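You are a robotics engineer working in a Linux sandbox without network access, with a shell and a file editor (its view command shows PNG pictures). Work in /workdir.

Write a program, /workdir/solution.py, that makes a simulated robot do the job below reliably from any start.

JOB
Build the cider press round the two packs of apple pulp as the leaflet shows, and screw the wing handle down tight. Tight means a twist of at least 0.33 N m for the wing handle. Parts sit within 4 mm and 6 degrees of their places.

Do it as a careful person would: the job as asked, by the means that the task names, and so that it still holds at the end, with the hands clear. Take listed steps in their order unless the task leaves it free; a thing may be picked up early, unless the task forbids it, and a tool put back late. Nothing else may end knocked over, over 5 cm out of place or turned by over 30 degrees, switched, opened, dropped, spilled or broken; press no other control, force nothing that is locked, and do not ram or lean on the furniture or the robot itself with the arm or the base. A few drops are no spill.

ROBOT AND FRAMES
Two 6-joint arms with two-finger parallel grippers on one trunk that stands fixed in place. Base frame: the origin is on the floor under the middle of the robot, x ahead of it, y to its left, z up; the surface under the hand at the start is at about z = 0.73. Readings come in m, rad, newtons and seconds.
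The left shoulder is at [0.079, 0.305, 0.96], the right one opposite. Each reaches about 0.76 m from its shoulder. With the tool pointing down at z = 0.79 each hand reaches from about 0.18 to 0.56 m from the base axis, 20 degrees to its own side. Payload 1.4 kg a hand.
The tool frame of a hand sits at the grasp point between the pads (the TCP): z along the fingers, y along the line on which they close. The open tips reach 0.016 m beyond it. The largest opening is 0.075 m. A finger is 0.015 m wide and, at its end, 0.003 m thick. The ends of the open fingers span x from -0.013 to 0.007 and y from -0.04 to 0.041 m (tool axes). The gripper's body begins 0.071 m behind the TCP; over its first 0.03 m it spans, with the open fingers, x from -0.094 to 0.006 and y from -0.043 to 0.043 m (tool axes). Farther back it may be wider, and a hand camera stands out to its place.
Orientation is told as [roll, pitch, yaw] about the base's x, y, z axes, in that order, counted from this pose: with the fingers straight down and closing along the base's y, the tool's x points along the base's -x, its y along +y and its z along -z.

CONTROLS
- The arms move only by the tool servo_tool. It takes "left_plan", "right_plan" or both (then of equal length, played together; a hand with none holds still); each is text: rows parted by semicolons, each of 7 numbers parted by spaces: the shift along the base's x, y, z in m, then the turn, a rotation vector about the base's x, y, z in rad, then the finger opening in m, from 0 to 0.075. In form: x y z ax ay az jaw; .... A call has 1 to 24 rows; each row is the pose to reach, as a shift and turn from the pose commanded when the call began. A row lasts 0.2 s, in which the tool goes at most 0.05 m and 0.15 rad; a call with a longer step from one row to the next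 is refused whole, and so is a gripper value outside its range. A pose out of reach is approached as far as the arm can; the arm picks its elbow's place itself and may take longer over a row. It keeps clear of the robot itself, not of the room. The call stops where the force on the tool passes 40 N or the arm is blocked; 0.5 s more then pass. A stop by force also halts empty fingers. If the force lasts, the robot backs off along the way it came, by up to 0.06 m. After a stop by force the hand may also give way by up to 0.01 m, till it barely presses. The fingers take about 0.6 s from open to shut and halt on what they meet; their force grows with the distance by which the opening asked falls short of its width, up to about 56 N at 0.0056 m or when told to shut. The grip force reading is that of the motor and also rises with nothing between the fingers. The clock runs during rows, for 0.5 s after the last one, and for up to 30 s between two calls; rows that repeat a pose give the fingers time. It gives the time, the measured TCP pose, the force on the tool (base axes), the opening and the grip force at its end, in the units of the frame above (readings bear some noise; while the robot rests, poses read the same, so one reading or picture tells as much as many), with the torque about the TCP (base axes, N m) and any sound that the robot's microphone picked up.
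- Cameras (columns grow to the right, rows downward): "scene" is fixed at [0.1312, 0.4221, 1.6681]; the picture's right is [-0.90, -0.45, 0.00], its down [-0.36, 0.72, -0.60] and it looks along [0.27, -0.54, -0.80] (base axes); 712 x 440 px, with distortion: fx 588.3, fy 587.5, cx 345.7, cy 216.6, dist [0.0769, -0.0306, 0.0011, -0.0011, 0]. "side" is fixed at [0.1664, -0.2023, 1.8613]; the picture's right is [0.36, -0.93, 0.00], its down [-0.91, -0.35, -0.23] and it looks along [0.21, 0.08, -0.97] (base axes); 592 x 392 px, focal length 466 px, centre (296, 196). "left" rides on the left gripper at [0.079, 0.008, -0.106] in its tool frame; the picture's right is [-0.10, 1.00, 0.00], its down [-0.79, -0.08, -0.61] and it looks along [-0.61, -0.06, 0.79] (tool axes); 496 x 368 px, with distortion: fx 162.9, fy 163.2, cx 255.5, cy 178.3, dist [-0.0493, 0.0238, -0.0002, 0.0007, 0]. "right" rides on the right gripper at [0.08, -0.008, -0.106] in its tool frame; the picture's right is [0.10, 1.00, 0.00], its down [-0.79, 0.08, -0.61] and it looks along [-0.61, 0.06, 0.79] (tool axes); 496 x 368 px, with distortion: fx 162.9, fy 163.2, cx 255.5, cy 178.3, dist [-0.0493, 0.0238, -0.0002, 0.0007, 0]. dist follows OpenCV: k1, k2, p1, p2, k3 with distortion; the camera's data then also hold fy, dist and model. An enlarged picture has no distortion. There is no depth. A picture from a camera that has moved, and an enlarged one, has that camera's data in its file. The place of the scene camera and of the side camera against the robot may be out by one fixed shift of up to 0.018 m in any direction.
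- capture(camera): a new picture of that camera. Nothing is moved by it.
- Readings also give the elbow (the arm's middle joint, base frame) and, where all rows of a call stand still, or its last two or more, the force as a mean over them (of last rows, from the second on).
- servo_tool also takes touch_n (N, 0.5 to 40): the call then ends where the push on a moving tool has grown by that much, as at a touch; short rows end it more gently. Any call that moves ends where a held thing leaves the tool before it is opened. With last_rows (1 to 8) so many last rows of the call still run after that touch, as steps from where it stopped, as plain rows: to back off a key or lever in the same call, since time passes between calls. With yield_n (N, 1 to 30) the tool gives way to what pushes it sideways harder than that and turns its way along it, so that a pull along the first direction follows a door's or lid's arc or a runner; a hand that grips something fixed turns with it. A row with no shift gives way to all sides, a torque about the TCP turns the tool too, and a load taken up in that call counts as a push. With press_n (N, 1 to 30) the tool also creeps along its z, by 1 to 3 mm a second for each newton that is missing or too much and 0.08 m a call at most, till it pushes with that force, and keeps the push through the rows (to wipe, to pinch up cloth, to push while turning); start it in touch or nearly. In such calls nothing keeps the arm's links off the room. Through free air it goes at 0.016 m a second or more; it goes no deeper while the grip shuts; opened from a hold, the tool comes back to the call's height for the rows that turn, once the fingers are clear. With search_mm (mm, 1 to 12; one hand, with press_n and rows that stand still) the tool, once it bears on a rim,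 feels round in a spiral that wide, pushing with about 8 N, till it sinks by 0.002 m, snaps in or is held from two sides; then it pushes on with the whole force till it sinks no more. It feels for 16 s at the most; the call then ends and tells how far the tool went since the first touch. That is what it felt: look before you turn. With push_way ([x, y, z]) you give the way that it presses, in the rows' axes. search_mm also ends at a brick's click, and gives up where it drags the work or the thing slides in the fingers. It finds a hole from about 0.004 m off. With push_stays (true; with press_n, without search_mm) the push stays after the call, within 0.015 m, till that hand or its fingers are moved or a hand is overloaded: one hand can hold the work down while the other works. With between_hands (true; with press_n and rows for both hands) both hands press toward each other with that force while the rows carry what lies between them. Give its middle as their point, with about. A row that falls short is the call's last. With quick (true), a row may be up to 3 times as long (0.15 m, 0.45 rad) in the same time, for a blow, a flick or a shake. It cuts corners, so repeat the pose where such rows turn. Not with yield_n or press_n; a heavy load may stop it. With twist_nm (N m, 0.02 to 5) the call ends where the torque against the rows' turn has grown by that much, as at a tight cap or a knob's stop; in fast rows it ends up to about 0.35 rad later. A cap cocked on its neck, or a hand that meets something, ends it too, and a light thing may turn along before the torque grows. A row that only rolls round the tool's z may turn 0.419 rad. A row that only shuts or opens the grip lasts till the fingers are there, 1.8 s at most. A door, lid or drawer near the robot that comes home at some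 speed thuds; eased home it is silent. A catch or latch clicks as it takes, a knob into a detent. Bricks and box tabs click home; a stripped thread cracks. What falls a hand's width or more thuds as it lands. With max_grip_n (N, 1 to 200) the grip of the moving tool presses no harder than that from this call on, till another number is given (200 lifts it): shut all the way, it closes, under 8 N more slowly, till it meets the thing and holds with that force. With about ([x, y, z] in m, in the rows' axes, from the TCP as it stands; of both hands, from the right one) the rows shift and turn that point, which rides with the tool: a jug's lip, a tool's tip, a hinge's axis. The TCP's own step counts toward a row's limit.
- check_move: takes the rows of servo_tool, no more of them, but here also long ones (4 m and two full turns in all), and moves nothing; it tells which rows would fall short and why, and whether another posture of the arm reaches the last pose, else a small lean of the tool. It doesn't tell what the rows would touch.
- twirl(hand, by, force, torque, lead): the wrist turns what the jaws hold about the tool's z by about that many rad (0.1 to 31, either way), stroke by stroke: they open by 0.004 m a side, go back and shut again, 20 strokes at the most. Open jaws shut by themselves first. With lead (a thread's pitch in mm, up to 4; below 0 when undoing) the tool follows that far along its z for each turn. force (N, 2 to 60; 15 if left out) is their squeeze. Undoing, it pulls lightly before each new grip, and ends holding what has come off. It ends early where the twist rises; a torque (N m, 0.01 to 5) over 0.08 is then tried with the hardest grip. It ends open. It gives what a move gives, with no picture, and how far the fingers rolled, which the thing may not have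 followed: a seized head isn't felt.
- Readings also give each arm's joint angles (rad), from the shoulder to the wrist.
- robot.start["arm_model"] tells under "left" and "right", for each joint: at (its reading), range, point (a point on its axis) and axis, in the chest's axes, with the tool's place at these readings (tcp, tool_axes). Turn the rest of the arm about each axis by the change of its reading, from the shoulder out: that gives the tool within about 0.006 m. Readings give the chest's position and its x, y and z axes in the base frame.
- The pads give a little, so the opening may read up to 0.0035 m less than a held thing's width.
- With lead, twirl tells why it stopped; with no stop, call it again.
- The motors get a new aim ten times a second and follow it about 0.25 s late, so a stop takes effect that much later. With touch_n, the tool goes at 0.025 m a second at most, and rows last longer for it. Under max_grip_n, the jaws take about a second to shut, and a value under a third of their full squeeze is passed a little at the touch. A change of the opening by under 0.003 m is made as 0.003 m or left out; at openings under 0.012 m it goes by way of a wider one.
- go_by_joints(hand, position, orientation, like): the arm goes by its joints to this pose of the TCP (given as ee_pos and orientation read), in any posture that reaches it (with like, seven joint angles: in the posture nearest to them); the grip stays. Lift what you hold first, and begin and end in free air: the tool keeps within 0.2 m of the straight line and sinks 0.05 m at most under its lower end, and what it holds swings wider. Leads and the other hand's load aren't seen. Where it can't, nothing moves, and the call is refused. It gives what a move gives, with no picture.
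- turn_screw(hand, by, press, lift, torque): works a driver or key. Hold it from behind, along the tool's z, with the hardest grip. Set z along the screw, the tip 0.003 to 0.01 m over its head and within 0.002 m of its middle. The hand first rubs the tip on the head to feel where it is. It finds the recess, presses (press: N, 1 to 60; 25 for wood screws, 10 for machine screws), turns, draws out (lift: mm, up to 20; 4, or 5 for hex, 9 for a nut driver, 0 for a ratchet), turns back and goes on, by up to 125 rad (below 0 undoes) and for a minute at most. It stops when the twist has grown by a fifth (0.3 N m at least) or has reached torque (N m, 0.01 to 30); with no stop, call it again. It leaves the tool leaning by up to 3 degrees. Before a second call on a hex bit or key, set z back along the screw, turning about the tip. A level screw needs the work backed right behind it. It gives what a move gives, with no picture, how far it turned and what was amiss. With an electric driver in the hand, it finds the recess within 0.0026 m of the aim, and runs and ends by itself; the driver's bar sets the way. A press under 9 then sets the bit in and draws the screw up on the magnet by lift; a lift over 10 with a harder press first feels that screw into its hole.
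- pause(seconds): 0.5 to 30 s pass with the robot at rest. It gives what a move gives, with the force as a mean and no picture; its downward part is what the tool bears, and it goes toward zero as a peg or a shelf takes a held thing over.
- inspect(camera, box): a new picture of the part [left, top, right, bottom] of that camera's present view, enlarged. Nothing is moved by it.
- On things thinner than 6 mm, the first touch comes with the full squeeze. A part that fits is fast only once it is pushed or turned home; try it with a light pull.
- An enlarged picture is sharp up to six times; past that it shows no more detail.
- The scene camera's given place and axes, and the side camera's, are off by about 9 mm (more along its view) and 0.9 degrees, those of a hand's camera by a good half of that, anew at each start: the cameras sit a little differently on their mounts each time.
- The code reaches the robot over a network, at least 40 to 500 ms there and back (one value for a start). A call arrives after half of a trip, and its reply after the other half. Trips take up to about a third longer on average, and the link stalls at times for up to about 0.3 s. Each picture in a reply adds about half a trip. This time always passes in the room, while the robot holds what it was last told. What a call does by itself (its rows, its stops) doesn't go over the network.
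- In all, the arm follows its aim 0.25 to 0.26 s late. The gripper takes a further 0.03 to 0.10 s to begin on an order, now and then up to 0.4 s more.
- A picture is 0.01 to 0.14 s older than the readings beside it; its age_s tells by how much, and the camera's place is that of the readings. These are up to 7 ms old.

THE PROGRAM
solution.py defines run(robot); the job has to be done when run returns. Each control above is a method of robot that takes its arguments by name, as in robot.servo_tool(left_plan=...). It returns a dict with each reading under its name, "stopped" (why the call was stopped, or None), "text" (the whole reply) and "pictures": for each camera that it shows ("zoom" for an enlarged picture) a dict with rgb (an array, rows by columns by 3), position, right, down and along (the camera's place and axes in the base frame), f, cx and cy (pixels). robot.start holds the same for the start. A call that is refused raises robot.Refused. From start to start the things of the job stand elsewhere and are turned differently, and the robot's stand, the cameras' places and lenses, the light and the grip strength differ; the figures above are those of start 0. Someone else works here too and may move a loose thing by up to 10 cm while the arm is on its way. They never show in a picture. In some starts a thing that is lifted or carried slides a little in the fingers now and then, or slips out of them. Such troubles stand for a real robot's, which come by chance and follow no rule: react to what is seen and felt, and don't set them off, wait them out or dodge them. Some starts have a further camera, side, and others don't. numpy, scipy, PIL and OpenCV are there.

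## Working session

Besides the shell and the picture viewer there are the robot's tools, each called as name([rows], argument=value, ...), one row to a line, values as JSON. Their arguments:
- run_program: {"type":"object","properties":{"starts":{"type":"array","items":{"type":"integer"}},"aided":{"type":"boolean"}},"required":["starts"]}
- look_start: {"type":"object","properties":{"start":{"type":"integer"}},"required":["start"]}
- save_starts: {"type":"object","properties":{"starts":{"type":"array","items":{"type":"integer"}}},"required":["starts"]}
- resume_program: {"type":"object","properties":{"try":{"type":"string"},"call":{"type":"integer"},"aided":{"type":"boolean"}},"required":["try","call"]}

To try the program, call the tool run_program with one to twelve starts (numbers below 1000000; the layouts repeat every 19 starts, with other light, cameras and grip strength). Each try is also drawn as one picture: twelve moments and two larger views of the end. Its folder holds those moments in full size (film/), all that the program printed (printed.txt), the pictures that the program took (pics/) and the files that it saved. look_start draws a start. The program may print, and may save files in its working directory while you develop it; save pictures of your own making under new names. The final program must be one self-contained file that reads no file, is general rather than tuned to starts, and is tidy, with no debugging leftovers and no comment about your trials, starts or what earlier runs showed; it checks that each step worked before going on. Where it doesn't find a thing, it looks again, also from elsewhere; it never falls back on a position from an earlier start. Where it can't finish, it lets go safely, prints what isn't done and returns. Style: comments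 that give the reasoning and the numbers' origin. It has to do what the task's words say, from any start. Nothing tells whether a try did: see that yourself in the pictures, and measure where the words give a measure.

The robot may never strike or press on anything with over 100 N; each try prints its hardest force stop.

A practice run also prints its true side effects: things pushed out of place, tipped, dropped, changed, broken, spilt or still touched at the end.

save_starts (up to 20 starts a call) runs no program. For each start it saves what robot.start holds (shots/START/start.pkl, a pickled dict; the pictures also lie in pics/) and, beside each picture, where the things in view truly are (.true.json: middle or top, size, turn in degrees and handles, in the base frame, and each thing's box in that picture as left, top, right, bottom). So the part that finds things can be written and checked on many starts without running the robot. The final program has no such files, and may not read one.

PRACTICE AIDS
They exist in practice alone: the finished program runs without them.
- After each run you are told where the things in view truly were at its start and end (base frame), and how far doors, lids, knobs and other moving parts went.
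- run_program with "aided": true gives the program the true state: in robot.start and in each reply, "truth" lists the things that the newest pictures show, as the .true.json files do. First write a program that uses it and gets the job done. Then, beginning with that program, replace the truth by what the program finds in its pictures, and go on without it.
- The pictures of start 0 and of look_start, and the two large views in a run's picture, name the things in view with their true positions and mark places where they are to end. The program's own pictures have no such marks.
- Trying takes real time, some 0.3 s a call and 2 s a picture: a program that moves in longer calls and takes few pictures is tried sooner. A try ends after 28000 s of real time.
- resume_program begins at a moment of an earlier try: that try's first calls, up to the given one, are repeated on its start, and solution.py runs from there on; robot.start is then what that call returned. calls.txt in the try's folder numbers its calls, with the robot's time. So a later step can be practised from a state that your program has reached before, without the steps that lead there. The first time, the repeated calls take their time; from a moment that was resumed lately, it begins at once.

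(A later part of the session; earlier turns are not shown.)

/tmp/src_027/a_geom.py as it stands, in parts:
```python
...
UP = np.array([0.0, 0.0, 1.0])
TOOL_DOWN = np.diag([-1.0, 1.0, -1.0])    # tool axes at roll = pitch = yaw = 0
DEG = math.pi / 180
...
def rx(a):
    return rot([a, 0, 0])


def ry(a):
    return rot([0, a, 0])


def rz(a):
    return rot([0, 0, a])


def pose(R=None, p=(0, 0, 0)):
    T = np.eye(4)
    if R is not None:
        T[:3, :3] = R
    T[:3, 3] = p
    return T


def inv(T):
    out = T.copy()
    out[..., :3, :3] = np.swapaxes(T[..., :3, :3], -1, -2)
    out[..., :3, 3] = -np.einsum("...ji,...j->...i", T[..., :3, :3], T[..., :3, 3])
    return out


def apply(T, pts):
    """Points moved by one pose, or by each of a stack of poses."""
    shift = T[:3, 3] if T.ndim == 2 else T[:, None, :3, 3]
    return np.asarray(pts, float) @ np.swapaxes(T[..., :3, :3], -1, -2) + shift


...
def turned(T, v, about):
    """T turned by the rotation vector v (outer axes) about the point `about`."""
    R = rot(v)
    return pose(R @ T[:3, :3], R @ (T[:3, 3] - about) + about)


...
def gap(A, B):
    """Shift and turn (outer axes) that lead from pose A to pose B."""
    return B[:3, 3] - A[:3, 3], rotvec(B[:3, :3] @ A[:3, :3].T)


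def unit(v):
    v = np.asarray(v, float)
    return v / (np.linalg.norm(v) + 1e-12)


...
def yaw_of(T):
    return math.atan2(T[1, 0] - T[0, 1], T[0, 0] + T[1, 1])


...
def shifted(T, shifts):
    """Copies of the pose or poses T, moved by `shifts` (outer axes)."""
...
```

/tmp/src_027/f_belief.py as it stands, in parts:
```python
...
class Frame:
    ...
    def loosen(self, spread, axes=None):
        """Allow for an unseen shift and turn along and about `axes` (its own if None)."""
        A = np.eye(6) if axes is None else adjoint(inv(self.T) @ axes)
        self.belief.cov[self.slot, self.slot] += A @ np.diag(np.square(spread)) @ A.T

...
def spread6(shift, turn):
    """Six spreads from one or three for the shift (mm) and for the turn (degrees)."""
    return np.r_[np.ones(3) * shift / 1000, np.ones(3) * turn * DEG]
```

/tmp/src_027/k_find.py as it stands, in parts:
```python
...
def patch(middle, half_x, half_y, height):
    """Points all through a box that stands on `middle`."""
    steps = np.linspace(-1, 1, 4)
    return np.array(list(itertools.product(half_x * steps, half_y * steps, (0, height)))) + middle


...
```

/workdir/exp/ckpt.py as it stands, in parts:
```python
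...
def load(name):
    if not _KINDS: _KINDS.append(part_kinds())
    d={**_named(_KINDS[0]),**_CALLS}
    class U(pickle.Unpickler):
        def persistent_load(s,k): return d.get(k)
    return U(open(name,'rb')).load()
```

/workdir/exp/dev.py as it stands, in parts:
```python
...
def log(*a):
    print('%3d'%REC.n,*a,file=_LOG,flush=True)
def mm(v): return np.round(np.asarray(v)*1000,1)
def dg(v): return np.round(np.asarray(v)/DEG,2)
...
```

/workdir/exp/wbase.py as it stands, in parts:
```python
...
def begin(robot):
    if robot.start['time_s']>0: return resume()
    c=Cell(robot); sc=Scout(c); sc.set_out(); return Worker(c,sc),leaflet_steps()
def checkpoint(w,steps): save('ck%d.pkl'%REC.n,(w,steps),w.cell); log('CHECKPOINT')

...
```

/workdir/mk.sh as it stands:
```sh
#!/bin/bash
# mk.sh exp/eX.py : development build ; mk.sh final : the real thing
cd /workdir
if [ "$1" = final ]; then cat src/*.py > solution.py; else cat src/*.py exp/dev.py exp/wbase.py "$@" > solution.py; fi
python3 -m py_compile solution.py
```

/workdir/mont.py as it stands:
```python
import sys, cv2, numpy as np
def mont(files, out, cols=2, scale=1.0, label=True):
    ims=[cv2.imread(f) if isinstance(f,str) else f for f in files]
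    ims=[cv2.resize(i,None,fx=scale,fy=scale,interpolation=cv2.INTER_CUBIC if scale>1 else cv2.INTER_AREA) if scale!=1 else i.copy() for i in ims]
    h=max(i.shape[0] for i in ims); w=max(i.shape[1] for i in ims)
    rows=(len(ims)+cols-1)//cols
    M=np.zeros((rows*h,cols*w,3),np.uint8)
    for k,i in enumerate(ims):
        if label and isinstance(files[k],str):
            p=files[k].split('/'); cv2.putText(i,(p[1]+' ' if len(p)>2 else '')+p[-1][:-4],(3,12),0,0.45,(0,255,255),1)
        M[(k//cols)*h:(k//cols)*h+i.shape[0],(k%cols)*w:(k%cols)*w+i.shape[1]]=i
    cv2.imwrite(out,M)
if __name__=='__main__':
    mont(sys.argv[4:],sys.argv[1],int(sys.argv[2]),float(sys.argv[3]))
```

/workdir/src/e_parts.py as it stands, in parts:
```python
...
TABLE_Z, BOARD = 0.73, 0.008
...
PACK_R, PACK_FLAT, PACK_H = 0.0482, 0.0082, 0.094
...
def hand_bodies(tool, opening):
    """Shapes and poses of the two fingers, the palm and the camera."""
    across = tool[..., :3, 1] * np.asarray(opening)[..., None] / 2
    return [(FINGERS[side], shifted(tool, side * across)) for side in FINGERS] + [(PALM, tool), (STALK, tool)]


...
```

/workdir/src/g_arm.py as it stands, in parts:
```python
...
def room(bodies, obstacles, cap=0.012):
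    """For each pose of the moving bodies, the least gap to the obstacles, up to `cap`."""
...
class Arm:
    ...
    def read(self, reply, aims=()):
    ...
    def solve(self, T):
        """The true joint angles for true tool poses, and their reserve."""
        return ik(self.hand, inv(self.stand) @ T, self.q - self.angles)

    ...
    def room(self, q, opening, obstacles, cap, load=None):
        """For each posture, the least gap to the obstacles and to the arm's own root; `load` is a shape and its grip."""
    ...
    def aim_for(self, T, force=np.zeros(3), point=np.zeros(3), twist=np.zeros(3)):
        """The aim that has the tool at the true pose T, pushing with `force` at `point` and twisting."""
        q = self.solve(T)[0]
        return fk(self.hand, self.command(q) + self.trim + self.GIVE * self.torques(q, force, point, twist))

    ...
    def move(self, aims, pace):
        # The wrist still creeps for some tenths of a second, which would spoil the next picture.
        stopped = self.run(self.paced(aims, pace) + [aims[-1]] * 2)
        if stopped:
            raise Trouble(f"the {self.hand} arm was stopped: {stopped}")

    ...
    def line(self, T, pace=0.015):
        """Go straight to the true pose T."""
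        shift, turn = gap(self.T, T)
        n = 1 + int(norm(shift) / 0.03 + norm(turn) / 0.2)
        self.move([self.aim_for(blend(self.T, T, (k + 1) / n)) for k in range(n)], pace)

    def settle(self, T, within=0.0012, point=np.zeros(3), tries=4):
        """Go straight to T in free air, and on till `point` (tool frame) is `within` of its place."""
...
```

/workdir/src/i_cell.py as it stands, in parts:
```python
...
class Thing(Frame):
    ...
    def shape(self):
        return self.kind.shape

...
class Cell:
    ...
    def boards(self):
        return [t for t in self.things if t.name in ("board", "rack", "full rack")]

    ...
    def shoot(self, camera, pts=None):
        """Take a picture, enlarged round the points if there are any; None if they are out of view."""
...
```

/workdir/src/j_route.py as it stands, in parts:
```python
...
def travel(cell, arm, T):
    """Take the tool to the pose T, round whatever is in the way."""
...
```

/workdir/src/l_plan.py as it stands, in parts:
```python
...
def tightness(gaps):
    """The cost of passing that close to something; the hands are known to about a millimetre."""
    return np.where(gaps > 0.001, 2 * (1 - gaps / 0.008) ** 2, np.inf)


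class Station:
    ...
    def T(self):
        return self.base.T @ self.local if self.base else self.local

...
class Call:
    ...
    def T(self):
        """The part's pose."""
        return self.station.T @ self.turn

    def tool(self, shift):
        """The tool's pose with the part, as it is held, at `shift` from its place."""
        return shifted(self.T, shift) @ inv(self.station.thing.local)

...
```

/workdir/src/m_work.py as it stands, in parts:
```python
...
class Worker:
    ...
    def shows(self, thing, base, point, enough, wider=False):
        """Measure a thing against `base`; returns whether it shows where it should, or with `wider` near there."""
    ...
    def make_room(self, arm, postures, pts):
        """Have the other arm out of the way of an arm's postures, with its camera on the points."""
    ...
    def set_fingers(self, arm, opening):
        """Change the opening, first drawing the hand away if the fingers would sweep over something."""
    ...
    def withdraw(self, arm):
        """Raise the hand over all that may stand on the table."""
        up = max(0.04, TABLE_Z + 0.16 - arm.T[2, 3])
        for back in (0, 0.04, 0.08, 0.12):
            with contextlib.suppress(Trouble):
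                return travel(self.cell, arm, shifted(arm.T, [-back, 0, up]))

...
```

View /tmp/m.png

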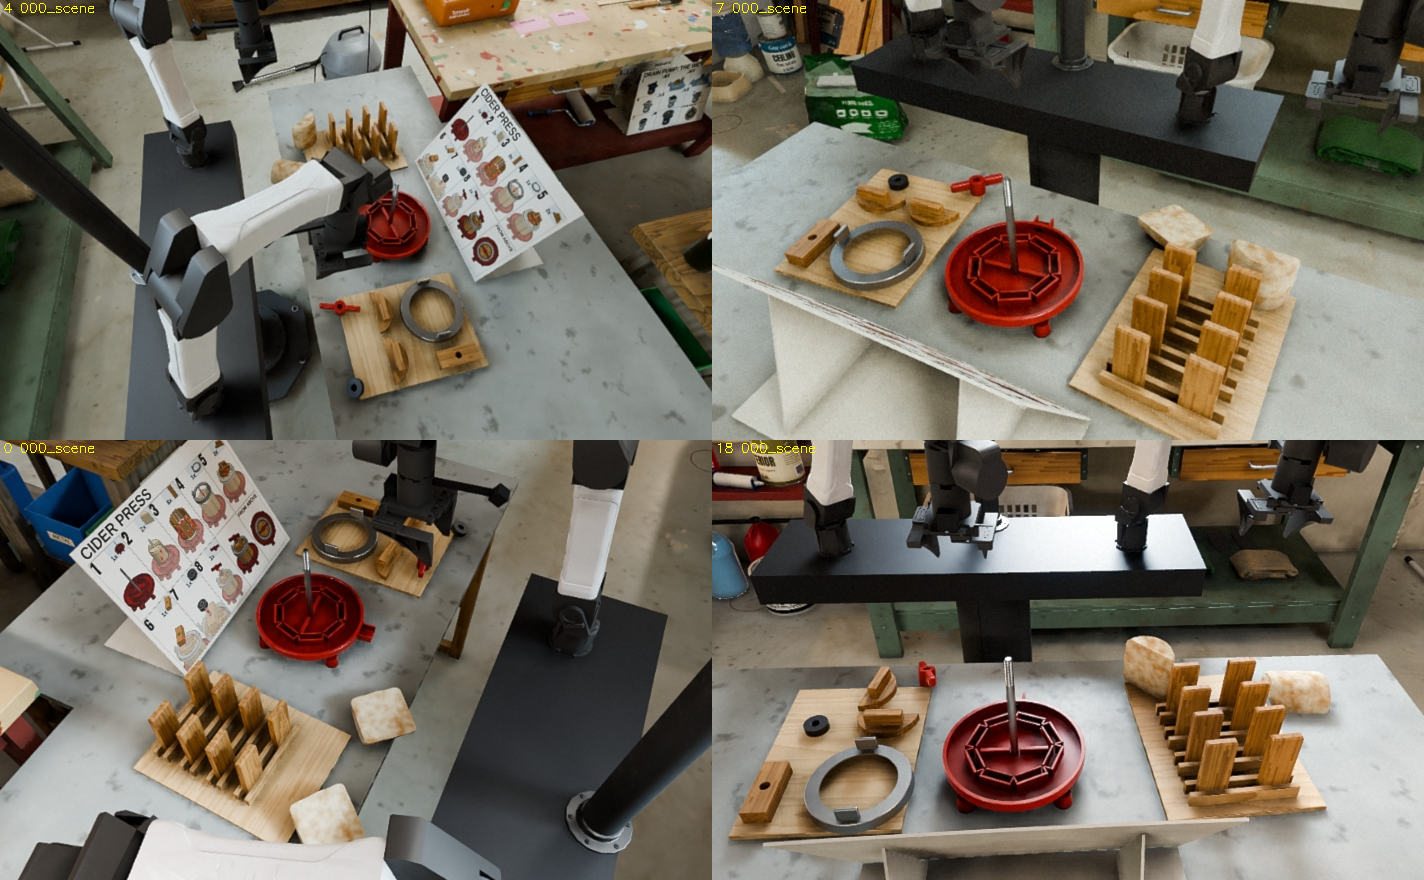

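```bash
cd /workdir && cat > src/m_tip.py <<'EOF'


# ---------------------------------------------------- a pack on its flat side
class Righting:
    """A way to stand up a pack that lies on its flat side, where it is too wide to grip and no finger gets under it.

    The shut fingers bear on one end. They push the pack up to a board's edge, swing it round
    the corner that touches till it is square to the edge, and then tip it over the edge onto
    the board. `edge` is a frame on the board's upper edge with x pointing inward, and `end`
    is the pack's z at the end that goes first.
    """

    HEIGHT = 0.028    # of the fingertip over the flat side; the higher, the less it relies on friction
    PRESS, DRAG = 4.0, 1.5    # N toward the pivot, which gives friction, and along the way, which is about half the weight

    def __init__(self, pack, edge, end):
        self.pack, self.edge = pack, edge
        self.spot = np.array([PACK_FLAT + self.HEIGHT, 0, PACK_H - end])
        self.heading = pack.T[:3, :3] @ unit([0, 0, end - self.spot[2]])
        ahead, aside, _ = self.heading @ edge[:3, :3]
        self.skew = math.atan2(aside, ahead)
        corners = apply(pack.T, [[PACK_FLAT + BOARD, side * 0.045, end] for side in (1, -1)])
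        depths = apply(inv(edge), corners)[:, 0]
        self.run = -depths.max() / max(ahead, 0.1)
        corner = corners[depths.argmax()] + self.run * self.heading
        up_to = shifted(pack.T, np.outer(np.linspace(0, 1, 4), self.run * self.heading))
        round_to = np.array([turned(up_to[-1], -a * UP, corner) for a in np.linspace(0, self.skew, 7)])
        over = np.array([turned(round_to[-1], a * DEG * edge[:3, 1], edge[:3, 3]) for a in range(0, 91, 6)])
        self.square = abs(self.skew) < 4 * DEG and self.run < 0.006
        self.squaring = np.vstack([up_to, round_to]), corner
        self.tipping = over, apply(over[0], [PACK_FLAT + BOARD, 0, end])

    def tools(self, R, poses):
        """The tool poses, turned as R, that keep the fingers' foremost corner on the pack's end."""
        tip = np.array([*np.clip(4 * self.heading @ R, -1, 1)[:2] * [0.005, 0.003], 0.016])
        return shifted(pose(R, -R @ tip), apply(poses, self.spot[None])[:, 0]), tip


def rightings(cell, pack):
    """The ways to stand a pack up at the boards' edges, each with its cost, an arm and the turn of its tool."""
    obstacles = cell.obstacles(skip=[pack])
    for board, side, end in itertools.product(cell.boards(), range(4), (0, PACK_H)):
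        R = rz(side * math.pi / 2)
        half_depth, half_length, _ = np.abs(board.shape.high @ R)
        way = Righting(pack, board.T @ pose(R, R @ [-half_depth, 0, BOARD]), end)
        poses = np.vstack([way.squaring[0], way.tipping[0]])
        foot = apply(inv(way.edge) @ poses[-1], pack.shape.middle)
        if (abs(way.skew) > 60 * DEG or not -0.012 < way.run < 0.08 or abs(foot[1]) > half_length - 0.025
                or room([(pack.shape, shifted(poses, 0.01 * UP)[[0, 3, 7, 10, -1]])], obstacles, 0.002).min() < -0.002):
            continue
        for arm, lean, aside, roll in itertools.product(cell.arms.values(), (10, 25, 40), (0, -30, 30), range(0, 360, 30)):
            R = rz(yaw_of(way.edge) + way.skew / 2) @ ry(-lean * DEG) @ rx(aside * DEG) @ rz(roll * DEG) @ TOOL_DOWN
            tools = way.tools(R, poses[::2])[0]
            q, reserve = arm.solve(np.vstack([tools, shifted(tools[[0, -1]], 0.03 * UP - 0.012 * way.heading)]))
            if reserve.min() > 0.1:
                touch = room(hand_bodies(tools, np.zeros(len(tools))), [(pack.shape, poses[0])], 0.002)[0]
                cost = tightness(arm.room(q, 0, obstacles, 0.008).min()) + 2 * max(0, 1 - reserve.min() / 0.5) ** 2
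                if touch > -0.002 and np.isfinite(cost):
                    yield cost + abs(way.skew) + 20 * way.run + abs(aside) / 200 + abs(lean - 25) / 200, way, arm, R
EOF
cat > exp/t4.py <<'EOF'
def push(w,way,arm,R):
    c=w.cell; pack=way.pack
    poses,pivot=way.tipping if way.square else way.squaring
    tools,tip=way.tools(R,poses)
    w.make_room(arm,arm.solve(tools)[0],apply(pack.T,pack.shape.corners)); w.set_fingers(arm,0)
    before=shifted(tools[0],-0.012*way.heading)
    travel(c,arm,shifted(before,0.03*UP)); arm.settle(before,0.002)
    spots=apply(tools,tip[None])[:,0]
    for k in range(len(tools)):
        along=unit(spots[min(k+1,len(spots)-1)]-spots[max(k-1,0)])
        f=way.PRESS*unit(pivot-spots[k])+way.DRAG*along*(k>0)*(np.cos(k*6*DEG) if way.square else 1)
        arm.move([arm.aim_for(tools[k],f,tip)],0.006)
        log('push',k,'tip err',mm((apply(arm.T,tip)-spots[k])@way.edge[:3,:3]),'F',np.round(arm.force@way.edge[:3,:3],1))
        if k%3==0 and way.square: c.shoot(c.cameras['side'],patch(pivot-0.008*UP,0.1,0.1,0.1))
    arm.move([arm.aim_for(arm.T)],0.006)
    arm.line(shifted(arm.T,0.03*UP if way.square else -0.015*poses[-1][:3,2]*np.sign(poses[0][:3,2]@way.heading)),0.008)
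    pack.local=poses[-1]; pack.loosen(spread6(3,3)); w.withdraw(arm)
    ok=w.shows(pack,c.pan,pack.shape.middle,0.001,wider=True); d,t=gap(poses[-1],pack.T); log('push result',ok,mm(d),dg(t))
def main(robot,s):
    w,steps=begin(robot); c=w.cell
    if robot.start['time_s']==0: checkpoint(w,steps)
    pack=[t for t in c.things if t.name=='pack' and t.T[2,0]>0.9][0]
    for _ in range(4):
        if pack.T[2,0]<0.9: break
        cost,way,arm,R=min(rightings(c,pack),key=lambda o:o[0]); log('push plan',cost,arm.hand,'skew',dg(way.skew),'run',mm(way.run),way.square,np.round(R[:,2],2),np.round(R[:,0],2))
        push(w,way,arm,R)
EOF
cat > /tmp/r1.py <<'EOF'
exec(open('/workdir/devlib.py').read())
import time
for s in (4,18):
    c,sc=load('/workdir/scenes/%d.pkl'%s); pack=[t for t in c.things if t.name=='pack' and t.T[2,0]>0.9][0]
    t=time.time(); o=sorted(rightings(c,pack),key=lambda o:o[0]); print(s,len(o),time.time()-t)
    for cost,way,arm,R in o[:4]: print(round(cost,2),arm.hand,round(way.skew/DEG),round(way.run*1000),np.round(R[:,2],2),np.round(R[:,0],2))
EOF
python3 /tmp/r1.py
```

```text
4 2 0.2484760284423828
1.02 left -29 0 [ 0.17 -0.04 -0.98] [-0.21 -0.98 -0.  ]
2.26 left -29 0 [ 0.04 -0.52 -0.85] [ 0.25 -0.82  0.51]
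18 21 0.11463570594787598
0.46 left -8 9 [ 0.51 -0.36 -0.78] [-0.75  0.26 -0.6 ]
0.46 left -8 9 [ 0.51 -0.36 -0.78] [-0.86 -0.23 -0.45]
0.46 left -8 9 [ 0.51 -0.36 -0.78] [-0.74 -0.65 -0.18]
0.46 left -8 9 [ 0.51 -0.36 -0.78] [-0.42 -0.9   0.14]
```

```bash
cd /workdir && ls src && ./mk.sh exp/t4.py && echo "029_start4 57" > resume.txt && cat resume.txt
```

```text
a_geom.py
b_kin.py
c_shape.py
d_view.py
e_parts.py
f_belief.py
g_arm.py
h_sight.py
i_cell.py
j_route.py
k_find.py
l_plan.py
m_tip.py
m_work.py
n_wing.py
z_job.py
029_start4 57
```

resume_program(try="029_start4", call=57)

```text
start 4: the program ran to its end; ended at 170 s after 52 calls; force stops 0; side effects: none; picture: runs/031_start4/film.png
truly, at the start (base frame, m): press pan middle [0.524, 0.025, 0.838], turned -83.0 degrees; oak stave middle [0.621, 0.383, 0.796], turned -87.0 degrees; oak stave middle [0.625, 0.293, 0.796], turned -87.0 degrees; oak stave middle [0.566, 0.381, 0.796], turned -87.0 degrees; oak stave middle [0.57, 0.291, 0.796], turned -87.0 degrees; oak stave middle [0.511, 0.378, 0.796], turned -87.0 degrees; oak stave middle [0.515, 0.288, 0.796], turned -87.0 degrees; oak stave middle [0.456, 0.376, 0.796], turned -87.0 degrees; oak stave middle [0.46, 0.286, 0.796], turned -87.0 degrees; pack of apple pulp middle [0.38, 0.398, 0.786], turned -140.0 degrees; half round plate middle [0.45, -0.197, 0.757], turned -90.0 degrees; pack of apple pulp middle [0.297, 0.293, 0.75], turned -117.0 degrees; half round plate middle [0.449, -0.309, 0.757], turned -90.0 degrees; basket hoop middle [0.563, -0.223, 0.759], turned -90.0 degrees; bridge block middle [0.58, -0.336, 0.751], turned -90.0 degrees; thrust collar middle [0.34, -0.343, 0.745], turned -164.0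 degrees
truly, at the end (base frame, m): press pan middle [0.524, 0.025, 0.838], turned -83.0 degrees; oak stave middle [0.624, 0.384, 0.796], turned -87.0 degrees; oak stave middle [0.629, 0.294, 0.796], turned -87.0 degrees; oak stave middle [0.569, 0.381, 0.796], turned -87.0 degrees; oak stave middle [0.574, 0.291, 0.796], turned -87.0 degrees; oak stave middle [0.514, 0.379, 0.796], turned -87.0 degrees; oak stave middle [0.519, 0.289, 0.796], turned -87.0 degrees; oak stave middle [0.459, 0.376, 0.796], turned -87.0 degrees; oak stave middle [0.464, 0.286, 0.796], turned -87.0 degrees; pack of apple pulp middle [0.384, 0.398, 0.786], turned -140.0 degrees; half round plate middle [0.45, -0.197, 0.757], turned -90.0 degrees; pack of apple pulp middle [0.372, 0.263, 0.786], turned -87.0 degrees; half round plate middle [0.449, -0.309, 0.757], turned -90.0 degrees; basket hoop middle [0.563, -0.223, 0.759], turned -90.0 degrees; bridge block middle [0.58, -0.336, 0.751], turned -90.0 degrees; thrust collar middle [0.34, -0.343, 0.745], turned -164.0 degrees
```

```bash
cd /workdir && ./lg 031 "push|see|>>" | head -70; ls runs/031_start4/ov | tr '\n' ' '
```

```text
 57 push plan 1.1170273446668788 left skew -29.51 run -0.8 False [ 0.17 -0.04 -0.98] [-0.21 -0.98 -0.  ]
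 62 push 0 tip err [7.8 5.3 1.1] F [-3.4  1.4  0.4]
 63 push 1 tip err [7.6 5.3 0.9] F [-1.  -0.4  3.3]
 64 push 2 tip err [7.8 5.2 0.9] F [-1.9  0.3  1.9]
 65 push 3 tip err [7.9 4.9 0.8] F [-1.   0.5  1. ]
 66 push 4 tip err [ 8.1 -0.4  2. ] F [-2.3 -0.1 -0.1]
 67 push 5 tip err [7.7 0.1 1.7] F [-0.6  1.9 -1.1]
 68 push 6 tip err [ 7.6 -1.1  1.4] F [-1.8  1.5 -0.4]
 69 push 7 tip err [6.9 0.6 0.8] F [-3.   1.2 -1. ]
 70 push 8 tip err [5.9 2.  0.5] F [-4.2  0.8 -0. ]
 71 push 9 tip err [4.2 1.5 0.5] F [-5.8  0.7 -0. ]
 72 push 10 tip err [2.2 1.5 0. ] F [-3.4  0.5  1.4]
 76   see 76 left pack q0.75 n31 s3 [0.4 5.4 2.1] [-1.14  0.13  0.7 ] 
 77   see 77 scene pack q0.83 n24 s0 [-0.4  0.1  0.7] [0.18 0.17 0.03] 
 78   see 78 side pack q0.75 n30 s0 [ 0.   0.1 -0.3] [ 0.17 -0.08  0.1 ] 
 78 push result True [ 1.9 -4.9 -0.1] [ 0.85 -0.12 -0.73]
 78 push plan 0.18411229875585916 left skew -0.77 run -2.7 True [ 0.13  0.51 -0.85] [-0.12  0.86  0.49]
 82 push 0 tip err [ 4.9 -6.9 -0.5] F [-4.4 -0.1  2.6]
 84 push 1 tip err [ 4.3 -5.7 -2.1] F [-3.6 -1.2 -2. ]
 85 push 2 tip err [ 3.6 -5.7 -2.8] F [-2.4 -0.8 -1.7]
 86 push 3 tip err [ 2.  -5.6 -4.6] F [-2.9 -0.3 -1.2]
 88 push 4 tip err [ 1.1 -5.9 -4.7] F [-3.8 -0.5  0.1]
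 89 push 5 tip err [-0.9 -5.7 -6. ] F [-4.4 -1.2 -0.2]
 90 push 6 tip err [-1.  -5.4 -4.3] F [-3.4 -0.2  0.1]
 92 push 7 tip err [-3.  -5.  -4.6] F [-4.1 -0.5  2.1]
 93 push 8 tip err [-6.3 -3.5 -5.8] F [-3.8 -1.5  1.8]
 94 push 9 tip err [-7.3 -2.  -3.9] F [-2.8 -1.6  3.2]
 96 push 10 tip err [-6.3 -2.1 -1.9] F [-4.2 -1.2  3.9]
 97 push 11 tip err [-6.2 -1.9 -0.4] F [-3.7 -0.   5.6]
 98 push 12 tip err [-6.3 -1.7  0.7] F [-3.6  0.8  5.4]
100 push 13 tip err [-1.8 -2.   2.2] F [-2.4  0.1  7.1]
101 push 14 tip err [-0.  -2.1  2.9] F [-1.1 -0.   5.7]
102 push 15 tip err [ 1.1 -1.8  3.3] F [0.7 0.3 5.4]
107   see 107 scene pan q0.81 n5 s1 [-0.1  0.2  0.3] [0. 0. 0.] 
107   see 107 scene pack q0.79 n14 s0 [-0.2 -0.9 -0.8] [ 0.67  0.04 -1.56] 
108   see 108 right pack q0.68 n37 s5 [-6.3 -0.9 -2.2] [-1.7   0.07 -0.6 ] 
109   see 109 left pack q0.70 n19 s0 [-0.  -0.9 -0.8] [-0.24 -0.07  0.03] 
109 push result True [-1.4  1.5  2.8] [-1.33 -0.35  1.84]
0076.jpg 0077.jpg 0078.jpg 0083.jpg 0087.jpg 0091.jpg 0095.jpg 0099.jpg 0103.jpg 0107.jpg 0108.jpg 0109.jpg 
```

```bash
cd /workdir && python3 mont.py /tmp/m.png 3 0.6 runs/031_start4/ov/00{83,91,95,99}.jpg runs/031_start4/ov/010{3,9}.jpg
```

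```text
(no output)
```

View /tmp/m.png

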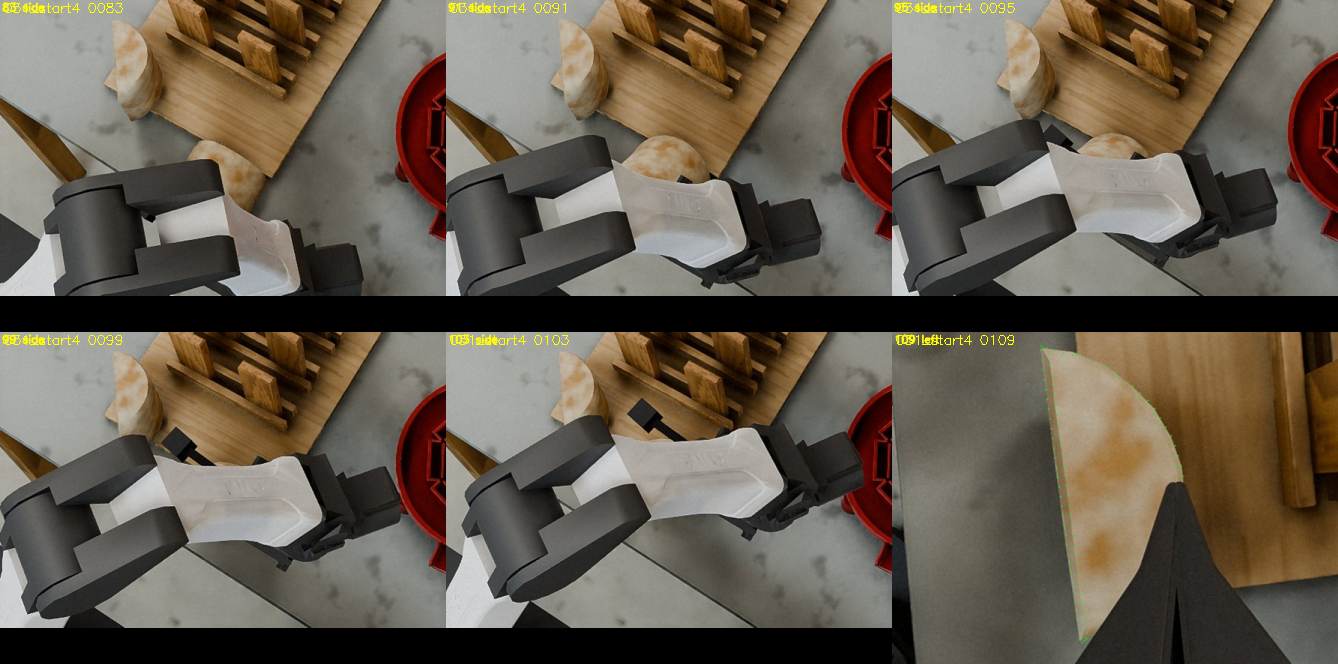

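```bash
cd /workdir
for r in 20 21 24 25 27 28 29 30 31 32; do echo "== $r"; grep -E "PLAN|TROUBLE|REVISED" runs/027_start$r/log.txt | awk '/PLAN/{n++; name=$3; next} {print n, name, $0}' | cut -c1-170 | grep -v Traceback | head -5; done
```

```text
== 20
2 pack 113 in hand [-3.4 -0.2 -0.6] [ 0.92 -0.32 -0.3 ] REVISED [0.45 0.03] e37 o22 d1 c0.3
13 hoop 482 in hand [-3.8 -0.1  3.6] [0.66 0.06 0.75] REVISED [ 0.44 -0.07] e45 o22 d5 c0.4
13 hoop 484 in hand [ 1.9  0.  -2.3] [-0.04 -0.42 -0.02] REVISED [ 0.44 -0.07] e45 o22 d5 c0.4
== 21
1 pack  68 in hand [ 3.   0.1 -1.7] [ 0.61 -0.24 -0.32] REVISED [ 0.53 -0.16] e59 o22 d1 c0.1
4 stave 188 in hand [-0.2 -0.1 -3.1] [-0.32 -0.79 -0.28] REVISED [ 0.53 -0.08] e23 o22 d5 c0.4
6 stave 256 TROUBLE no free way for the right arm held True gap 41.2 at [0.453 0.242 0.828] t 414.6
6 stave 266 TROUBLE over: same moved [  6.3 -97.7 -33.1] up [ 0. -0.  1.]
7 stave 341 TROUBLE the stave won't go home held True gap 10.0 at [ 0.478 -0.186  0.836] t 544.9
== 24
1 pack  67 in hand [-0.4  0.1 -3.2] [ 0.46 -1.76  0.88] REVISED [0.5  0.02] e73 o22 d1 c0.3
3 pack 148 in hand [ 2.   0.6 -0.4] [ 1.48 -1.46 -2.84] REVISED [0.45 0.03] e58 o12 d1 c1.1
4 stave 178 in hand [-2.9 -0.  -1.5] [ 0.03 -0.59 -0.21] REVISED [ 0.52 -0.04] e23 o22 d9 c0.5
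4 stave 179 TROUBLE the right arm was stopped: stopped in row 6 (right hand): the held thing left the tool; the commanded pose is now the measured one held True gap 0.0 a
4 stave 201 TROUBLE over: found anew moved [ -72.3  119.4 -176. ] up [ 1.   -0.01 -0.  ]
== 25
7 stave 296 in hand [-1.9 -0.3  3.5] [0.2  0.02 0.62] REVISED [0.57 0.26] e37 o22 d5 c0.3
13 hoop 486 TROUBLE the left arm was stopped: stopped in row 9 (left hand): the held thing left the tool; the commanded pose is now the measured one held True gap 0.0 at 
13 hoop 500 TROUBLE over: found anew moved [ -3.7   4.  -34.6] up [-0.  0.  1.]
18 block 649 in hand [-0.9  0.1 -0.8] [ 0.25  5.37 -0.06] REVISED [ 0.45 -0.15] e39 o22 d1 c1.7
18 block 656 in hand [14.8  0.1 11.8] [ 0.09 -6.27 -0.85] REVISED [ 0.45 -0.15] e45 o22 d1 c1.3
== 27
2 pack 109 in hand [-2.9 -0.4 -1. ] [ 0.55 -0.95  1.01] REVISED [ 0.54 -0.17] e15 o22 d1 c0.5
7 stave 286 in hand [-3.7 -0.2 -2. ] [ 0.17 -0.43 -0.2 ] REVISED [ 0.58 -0.21] e30 o22 d9 c0.9
14 plate 520 TROUBLE the plate is not where it was held False gap 74.9 at [ 0.458 -0.548  0.757] t 776.8
14 plate 531 TROUBLE over: found anew moved [54.2 14.9 -0.1] up [ 0.03 -0.01  1.  ]
16 plate 561 TROUBLE no free way for the right arm held False gap 38.0 at [ 0.441 -0.437  0.756] t 828.0
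== 28
14 plate 489 in hand [-0.9  0.   1.8] [ 0.1   3.62 -0.3 ] REVISED [0.54 0.12] e33 o15 d12 c0.8
18 block 609 in hand [-1.9 -0.1 -2.4] [-0.01  0.26  0.13] REVISED [0.5  0.12] e44 o22 d1 c0.2
20 wing 662 TROUBLE the wing is not where it was held False gap 52.5 at [ 0.382 -0.139  0.753] t 975.8
20 wing 665 TROUBLE over: same moved [-0.8  1.  -1.1] up [0.11 0.01 0.99]
== 29
1 pack  72 TROUBLE the right arm was stopped: stopped in row 8 (right hand): the held thing left the tool; the commanded pose is now the measured one held True gap 0.0 at
1 pack 103 TROUBLE over: found anew moved [  14.6   38.8 -108.8] up [-0.98 -0.19 -0.05]
== 30
3 stave 144 in hand [-3.1 -0.1 -1. ] [ 0.05 -0.1  -0.27] REVISED [ 0.6  -0.05] e15 o22 d5 c0.4
7 stave 305 in hand [-3.2 -0.  -0.2] [-0.53  4.96 -0.18] REVISED [0.46 0.24] e32 o21 d1 c1.3
7 stave 325 TROUBLE the stave is not in the fingers as it was held True gap 40.8 at [0.472 0.235 0.809] t 530.1
7 stave 340 TROUBLE over: same moved [  2.2   0.7 -13.6] up [ 0.03 -0.    1.  ]
8 stave 355 TROUBLE the stave has shifted too far in the fingers held True gap 10.1 at [0.466 0.233 0.83 ] t 579.3
== 31
1 pack  83 in hand [ 2.7 -0.2 -0.2] [ 0.04 -1.77  2.99] REVISED [0.48 0.16] e80 o22 d1 c0.3
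3 stave 148 TROUBLE no free way for the left arm held True gap 41.1 at [0.395 0.477 0.83 ] t 263.6
3 stave 157 TROUBLE over: same moved [  1.9   8.1 -33. ] up [-0.  0.  1.]
12 hoop 489 in hand [ 4.2 -0.1  4.7] [ 0.22 -0.89 -0.32] REVISED [0.45 0.21] e53 o22 d1 c0.1
12 hoop 512 TROUBLE the hoop is not where it was put held False gap 28.5 at [0.454 0.143 0.877] t 739.0
== 32
7 stave 281 in hand [ 0.4 -0.4  0.7] [-0.3   3.2   0.28] REVISED [0.48 0.25] e26 o22 d5 c0.3
8 stave 326 in hand [-3.1  0.1  0.1] [-0.22 -0.32 -0.15] REVISED [0.45 0.19] e22 o22 d9 c0.6
9 stave 356 in hand [-2.3  0.1 -2.2] [ 0.23 -0.37  0.24] REVISED [0.46 0.44] e22 o22 d1 c1.3
11 stave 411 TROUBLE the stave is not where it was held False gap 64.1 at [0.627 0.549 0.795] t 612.3
11 stave 425 TROUBLE over: found anew moved [-18.6 -10.6   2.7] up [ 0.02 -0.01  1.  ]
```

```bash
cd /workdir && grep -E "shove|push dir|WING" runs/028_start20/log.txt | cut -c1-190 | head -36; grep -E "crank " runs/027_start20/log.txt | tail -8 | cut -c1-120
```

```text
752 shove start wing yaw -98.6 z 197.9 q [0.56] pan [432.7  -5.1 729.6] 10.23 tilt 0.07
752 WING round right [38.32 28.  ]
752 push dir vs way 43.04
756 shove 2 angle 193.5 r 39.5 dr 0.3 dz 1.4 Fread [-1.5  2.2  1.1] Fdefl [-0.2 -2.5 -1.1] res [-0.03  0.04 -0.07  0.    0.01  0.02]
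757 shove 4 angle 192.6 r 39.4 dr 0.1 dz 1.4 Fread [0.5 3.3 1.6] Fdefl [-0.2 -4.3 -1.7] res [-0.18 -0.19  0.34 -0.01  0.02  0.05]
758 shove 5 angle 189.5 r 40.2 dr 1.0 dz 1.6 Fread [-0.4  4.2  1.1] Fdefl [-0.1 -5.1 -2.1] res [ 0.04 -0.14  0.25 -0.01  0.    0.03]
759 shove 6 angle 188.4 r 40.1 dr 0.9 dz 1.4 Fread [-0.1  6.1  1.8] Fdefl [-0.5 -6.  -2.6] res [ 0.2   0.12 -0.21  0.01 -0.01  0.01]
760 shove 7 angle 187.4 r 39.9 dr 0.8 dz 1.4 Fread [0.5 7.5 2.6] Fdefl [-0.7 -7.  -3. ] res [ 0.29 -0.03  0.04 -0.   -0.02 -0.01]
761 shove 8 angle 185.9 r 39.9 dr 0.9 dz 1.5 Fread [-0.4  7.1  2.9] Fdefl [-0.7 -7.9 -3.4] res [ 0.36  0.09 -0.17  0.   -0.02  0.02]
763 shove wing yaw -103.1 z 197.9 q [0.53, 0.6] pan [432.8  -5.1 729.6] 10.20 tilt 0.09
764 shove 9 angle 185.5 r 39.8 dr 1.0 dz 1.2 Fread [1.4 9.9 1.6] Fdefl [-1.  -8.8 -3.8] res [ 0.53  0.23 -0.4   0.01 -0.03 -0.  ]
765 shove 10 angle 184.7 r 39.4 dr 0.6 dz 1.3 Fread [ 2.2 10.3  2.3] Fdefl [-1.  -9.8 -4.1] res [ 0.51  0.15 -0.27  0.01 -0.03  0.02]
766 shove 11 angle 183.0 r 39.4 dr 0.6 dz 1.3 Fread [0.  9.5 4.8] Fdefl [ -0.9 -10.9  -4.5] res [ 0.44  0.05 -0.1   0.   -0.02  0.03]
767 shove 12 angle 182.1 r 39.3 dr 0.7 dz 1.4 Fread [0.2 9.  5.7] Fdefl [ -1.  -11.8  -4.9] res [ 0.44  0.23 -0.41  0.01 -0.02  0.03]
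769 shove wing yaw -106.7 z 197.9 q [0.55, 0.63] pan [432.7  -5.1 729.5] 10.18 tilt 0.11
770 shove 13 angle 181.1 r 39.3 dr 0.7 dz 1.5 Fread [ 1.  10.4  5. ] Fdefl [ -1.  -12.8  -5.3] res [ 0.39  0.36 -0.63  0.02 -0.02  0.02]
771 shove 14 angle 180.8 r 39.0 dr 0.5 dz 1.4 Fread [-0.  10.7  4.5] Fdefl [ -1.2 -13.7  -5.7] res [ 0.53  0.51 -0.9   0.02 -0.03  0.02]
772 shove wing yaw -107.9 z 197.9 q [0.57] pan [432.6  -5.  729.6] 10.18 tilt 0.14
773 shove 15 angle 179.6 r 39.1 dr 0.4 dz 1.3 Fread [ 1.2 14.6  5.1] Fdefl [ -1.1 -14.8  -6.1] res [ 0.48  0.28 -0.49  0.01 -0.02  0.03]
774 shove 16 angle 179.0 r 38.9 dr 0.3 dz 1.3 Fread [ 0.6 14.5  4.1] Fdefl [ -1.3 -15.7  -6.5] res [ 0.6   0.46 -0.8   0.02 -0.03  0.03]
775 shove wing yaw -109.1 z 198.0 q [0.57] pan [432.5  -5.  729.7] 10.18 tilt 0.19
779 shove end wing yaw -109.4 z 198.0 q [0.59] pan [432.5  -5.  729.6] 10.17 tilt 0.13
830 WING round right [38.39 28.  ]
831 push dir vs way 19.2
835 shove 2 angle 175.2 r 38.6 dr 1.0 dz -2.1 Fread [-0.2  2.4  0. ] Fdefl [-0.2 -2.7 -0.5] res [ 0.16  0.12 -0.2   0.01 -0.02 -0.04]
836 shove 4 angle 174.3 r 39.1 dr 1.0 dz -2.1 Fread [-1.   2.6  0.8] Fdefl [ 0.1 -3.9 -0.1] res [-0.15 -0.13  0.22 -0.01  0.01  0.  ]
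837 shove 6 angle 173.8 r 39.0 dr 0.9 dz -1.9 Fread [ 0.7  7.  -0.3] Fdefl [-0.1 -5.7 -0.4] res [-0.17  0.05 -0.08  0.    0.01  0.02]
838 shove 8 angle 173.3 r 39.1 dr 1.0 dz -1.8 Fread [-0.6  5.7  1.2] Fdefl [-0.3 -7.7 -0.7] res [-0.11  0.05 -0.09  0.    0.01  0.02]
839 shove wing yaw 58.0 z 197.7 q [0.66] pan [431.8  -4.4 729.2] 10.10 tilt 0.11
840 shove 10 angle 171.8 r 39.5 dr 1.4 dz -1.5 Fread [-0.5  8.8  0.4] Fdefl [-0.1 -9.4 -1. ] res [-0.    0.44 -0.77  0.02  0.01  0.02]
841 shove 12 angle 170.9 r 39.4 dr 1.5 dz -1.2 Fread [0.6 9.8 2.8] Fdefl [ -0.5 -11.7  -1.5] res [-0.11  0.23 -0.41  0.01  0.01  0.03]
842 shove wing yaw 58.5 z 197.8 q [0.58] pan [432.1  -4.6 729.4] 10.11 tilt 0.13
843 shove 14 angle 170.2 r 39.3 dr 1.8 dz -1.1 Fread [ 2.1 13.6  1.3] Fdefl [ -0.7 -13.6  -1.9] res [-0.1   0.38 -0.67  0.02  0.01  0.03]
844 shove wing yaw 58.2 z 197.9 q [0.65] pan [432.   -4.7 729.5] 10.10 tilt 0.12
845 shove 16 angle 169.5 r 39.3 dr 1.8 dz -1.2 Fread [ 0.4 14.4  2.6] Fdefl [ -0.9 -15.6  -2.2] res [-0.07  0.42 -0.75  0.02  0.01  0.03]
846 shove wing yaw 58.0 z 197.9 q [0.66] pan [432.   -4.6 729.6] 10.10 tilt 0.16
738 crank 430 lag -7 force 2.5 dr -1.6 dz -0.0 F [-1.5  2.9 -0.2]
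739 crank 468 lag -12 force 2.0 dr -1.2 dz -0.0 F [-3.2  2.6 -1.3]
740 crank 483 lag 9 force 2.4 dr -3.5 dz 0.2 F [-1.8  3.4  0.6]
741 crank 496 lag 12 force 2.8 dr -3.0 dz 0.5 F [0.2 3.7 2.3]
742 crank 503 lag 18 force 3.5 dr -2.4 dz 0.9 F [1.1 4.7 1.8]
743 crank 503 lag 24 force 4.4 dr -2.2 dz 0.8 F [3.2 6.5 3.6]
744 crank 504 lag 25 force 5.2 dr -2.3 dz 1.0 F [2.5 7.3 2.1]
745 crank 507 lag 22 force 6.0 dr -2.5 dz 0.8 F [-0.9  6.7  1.5]
```

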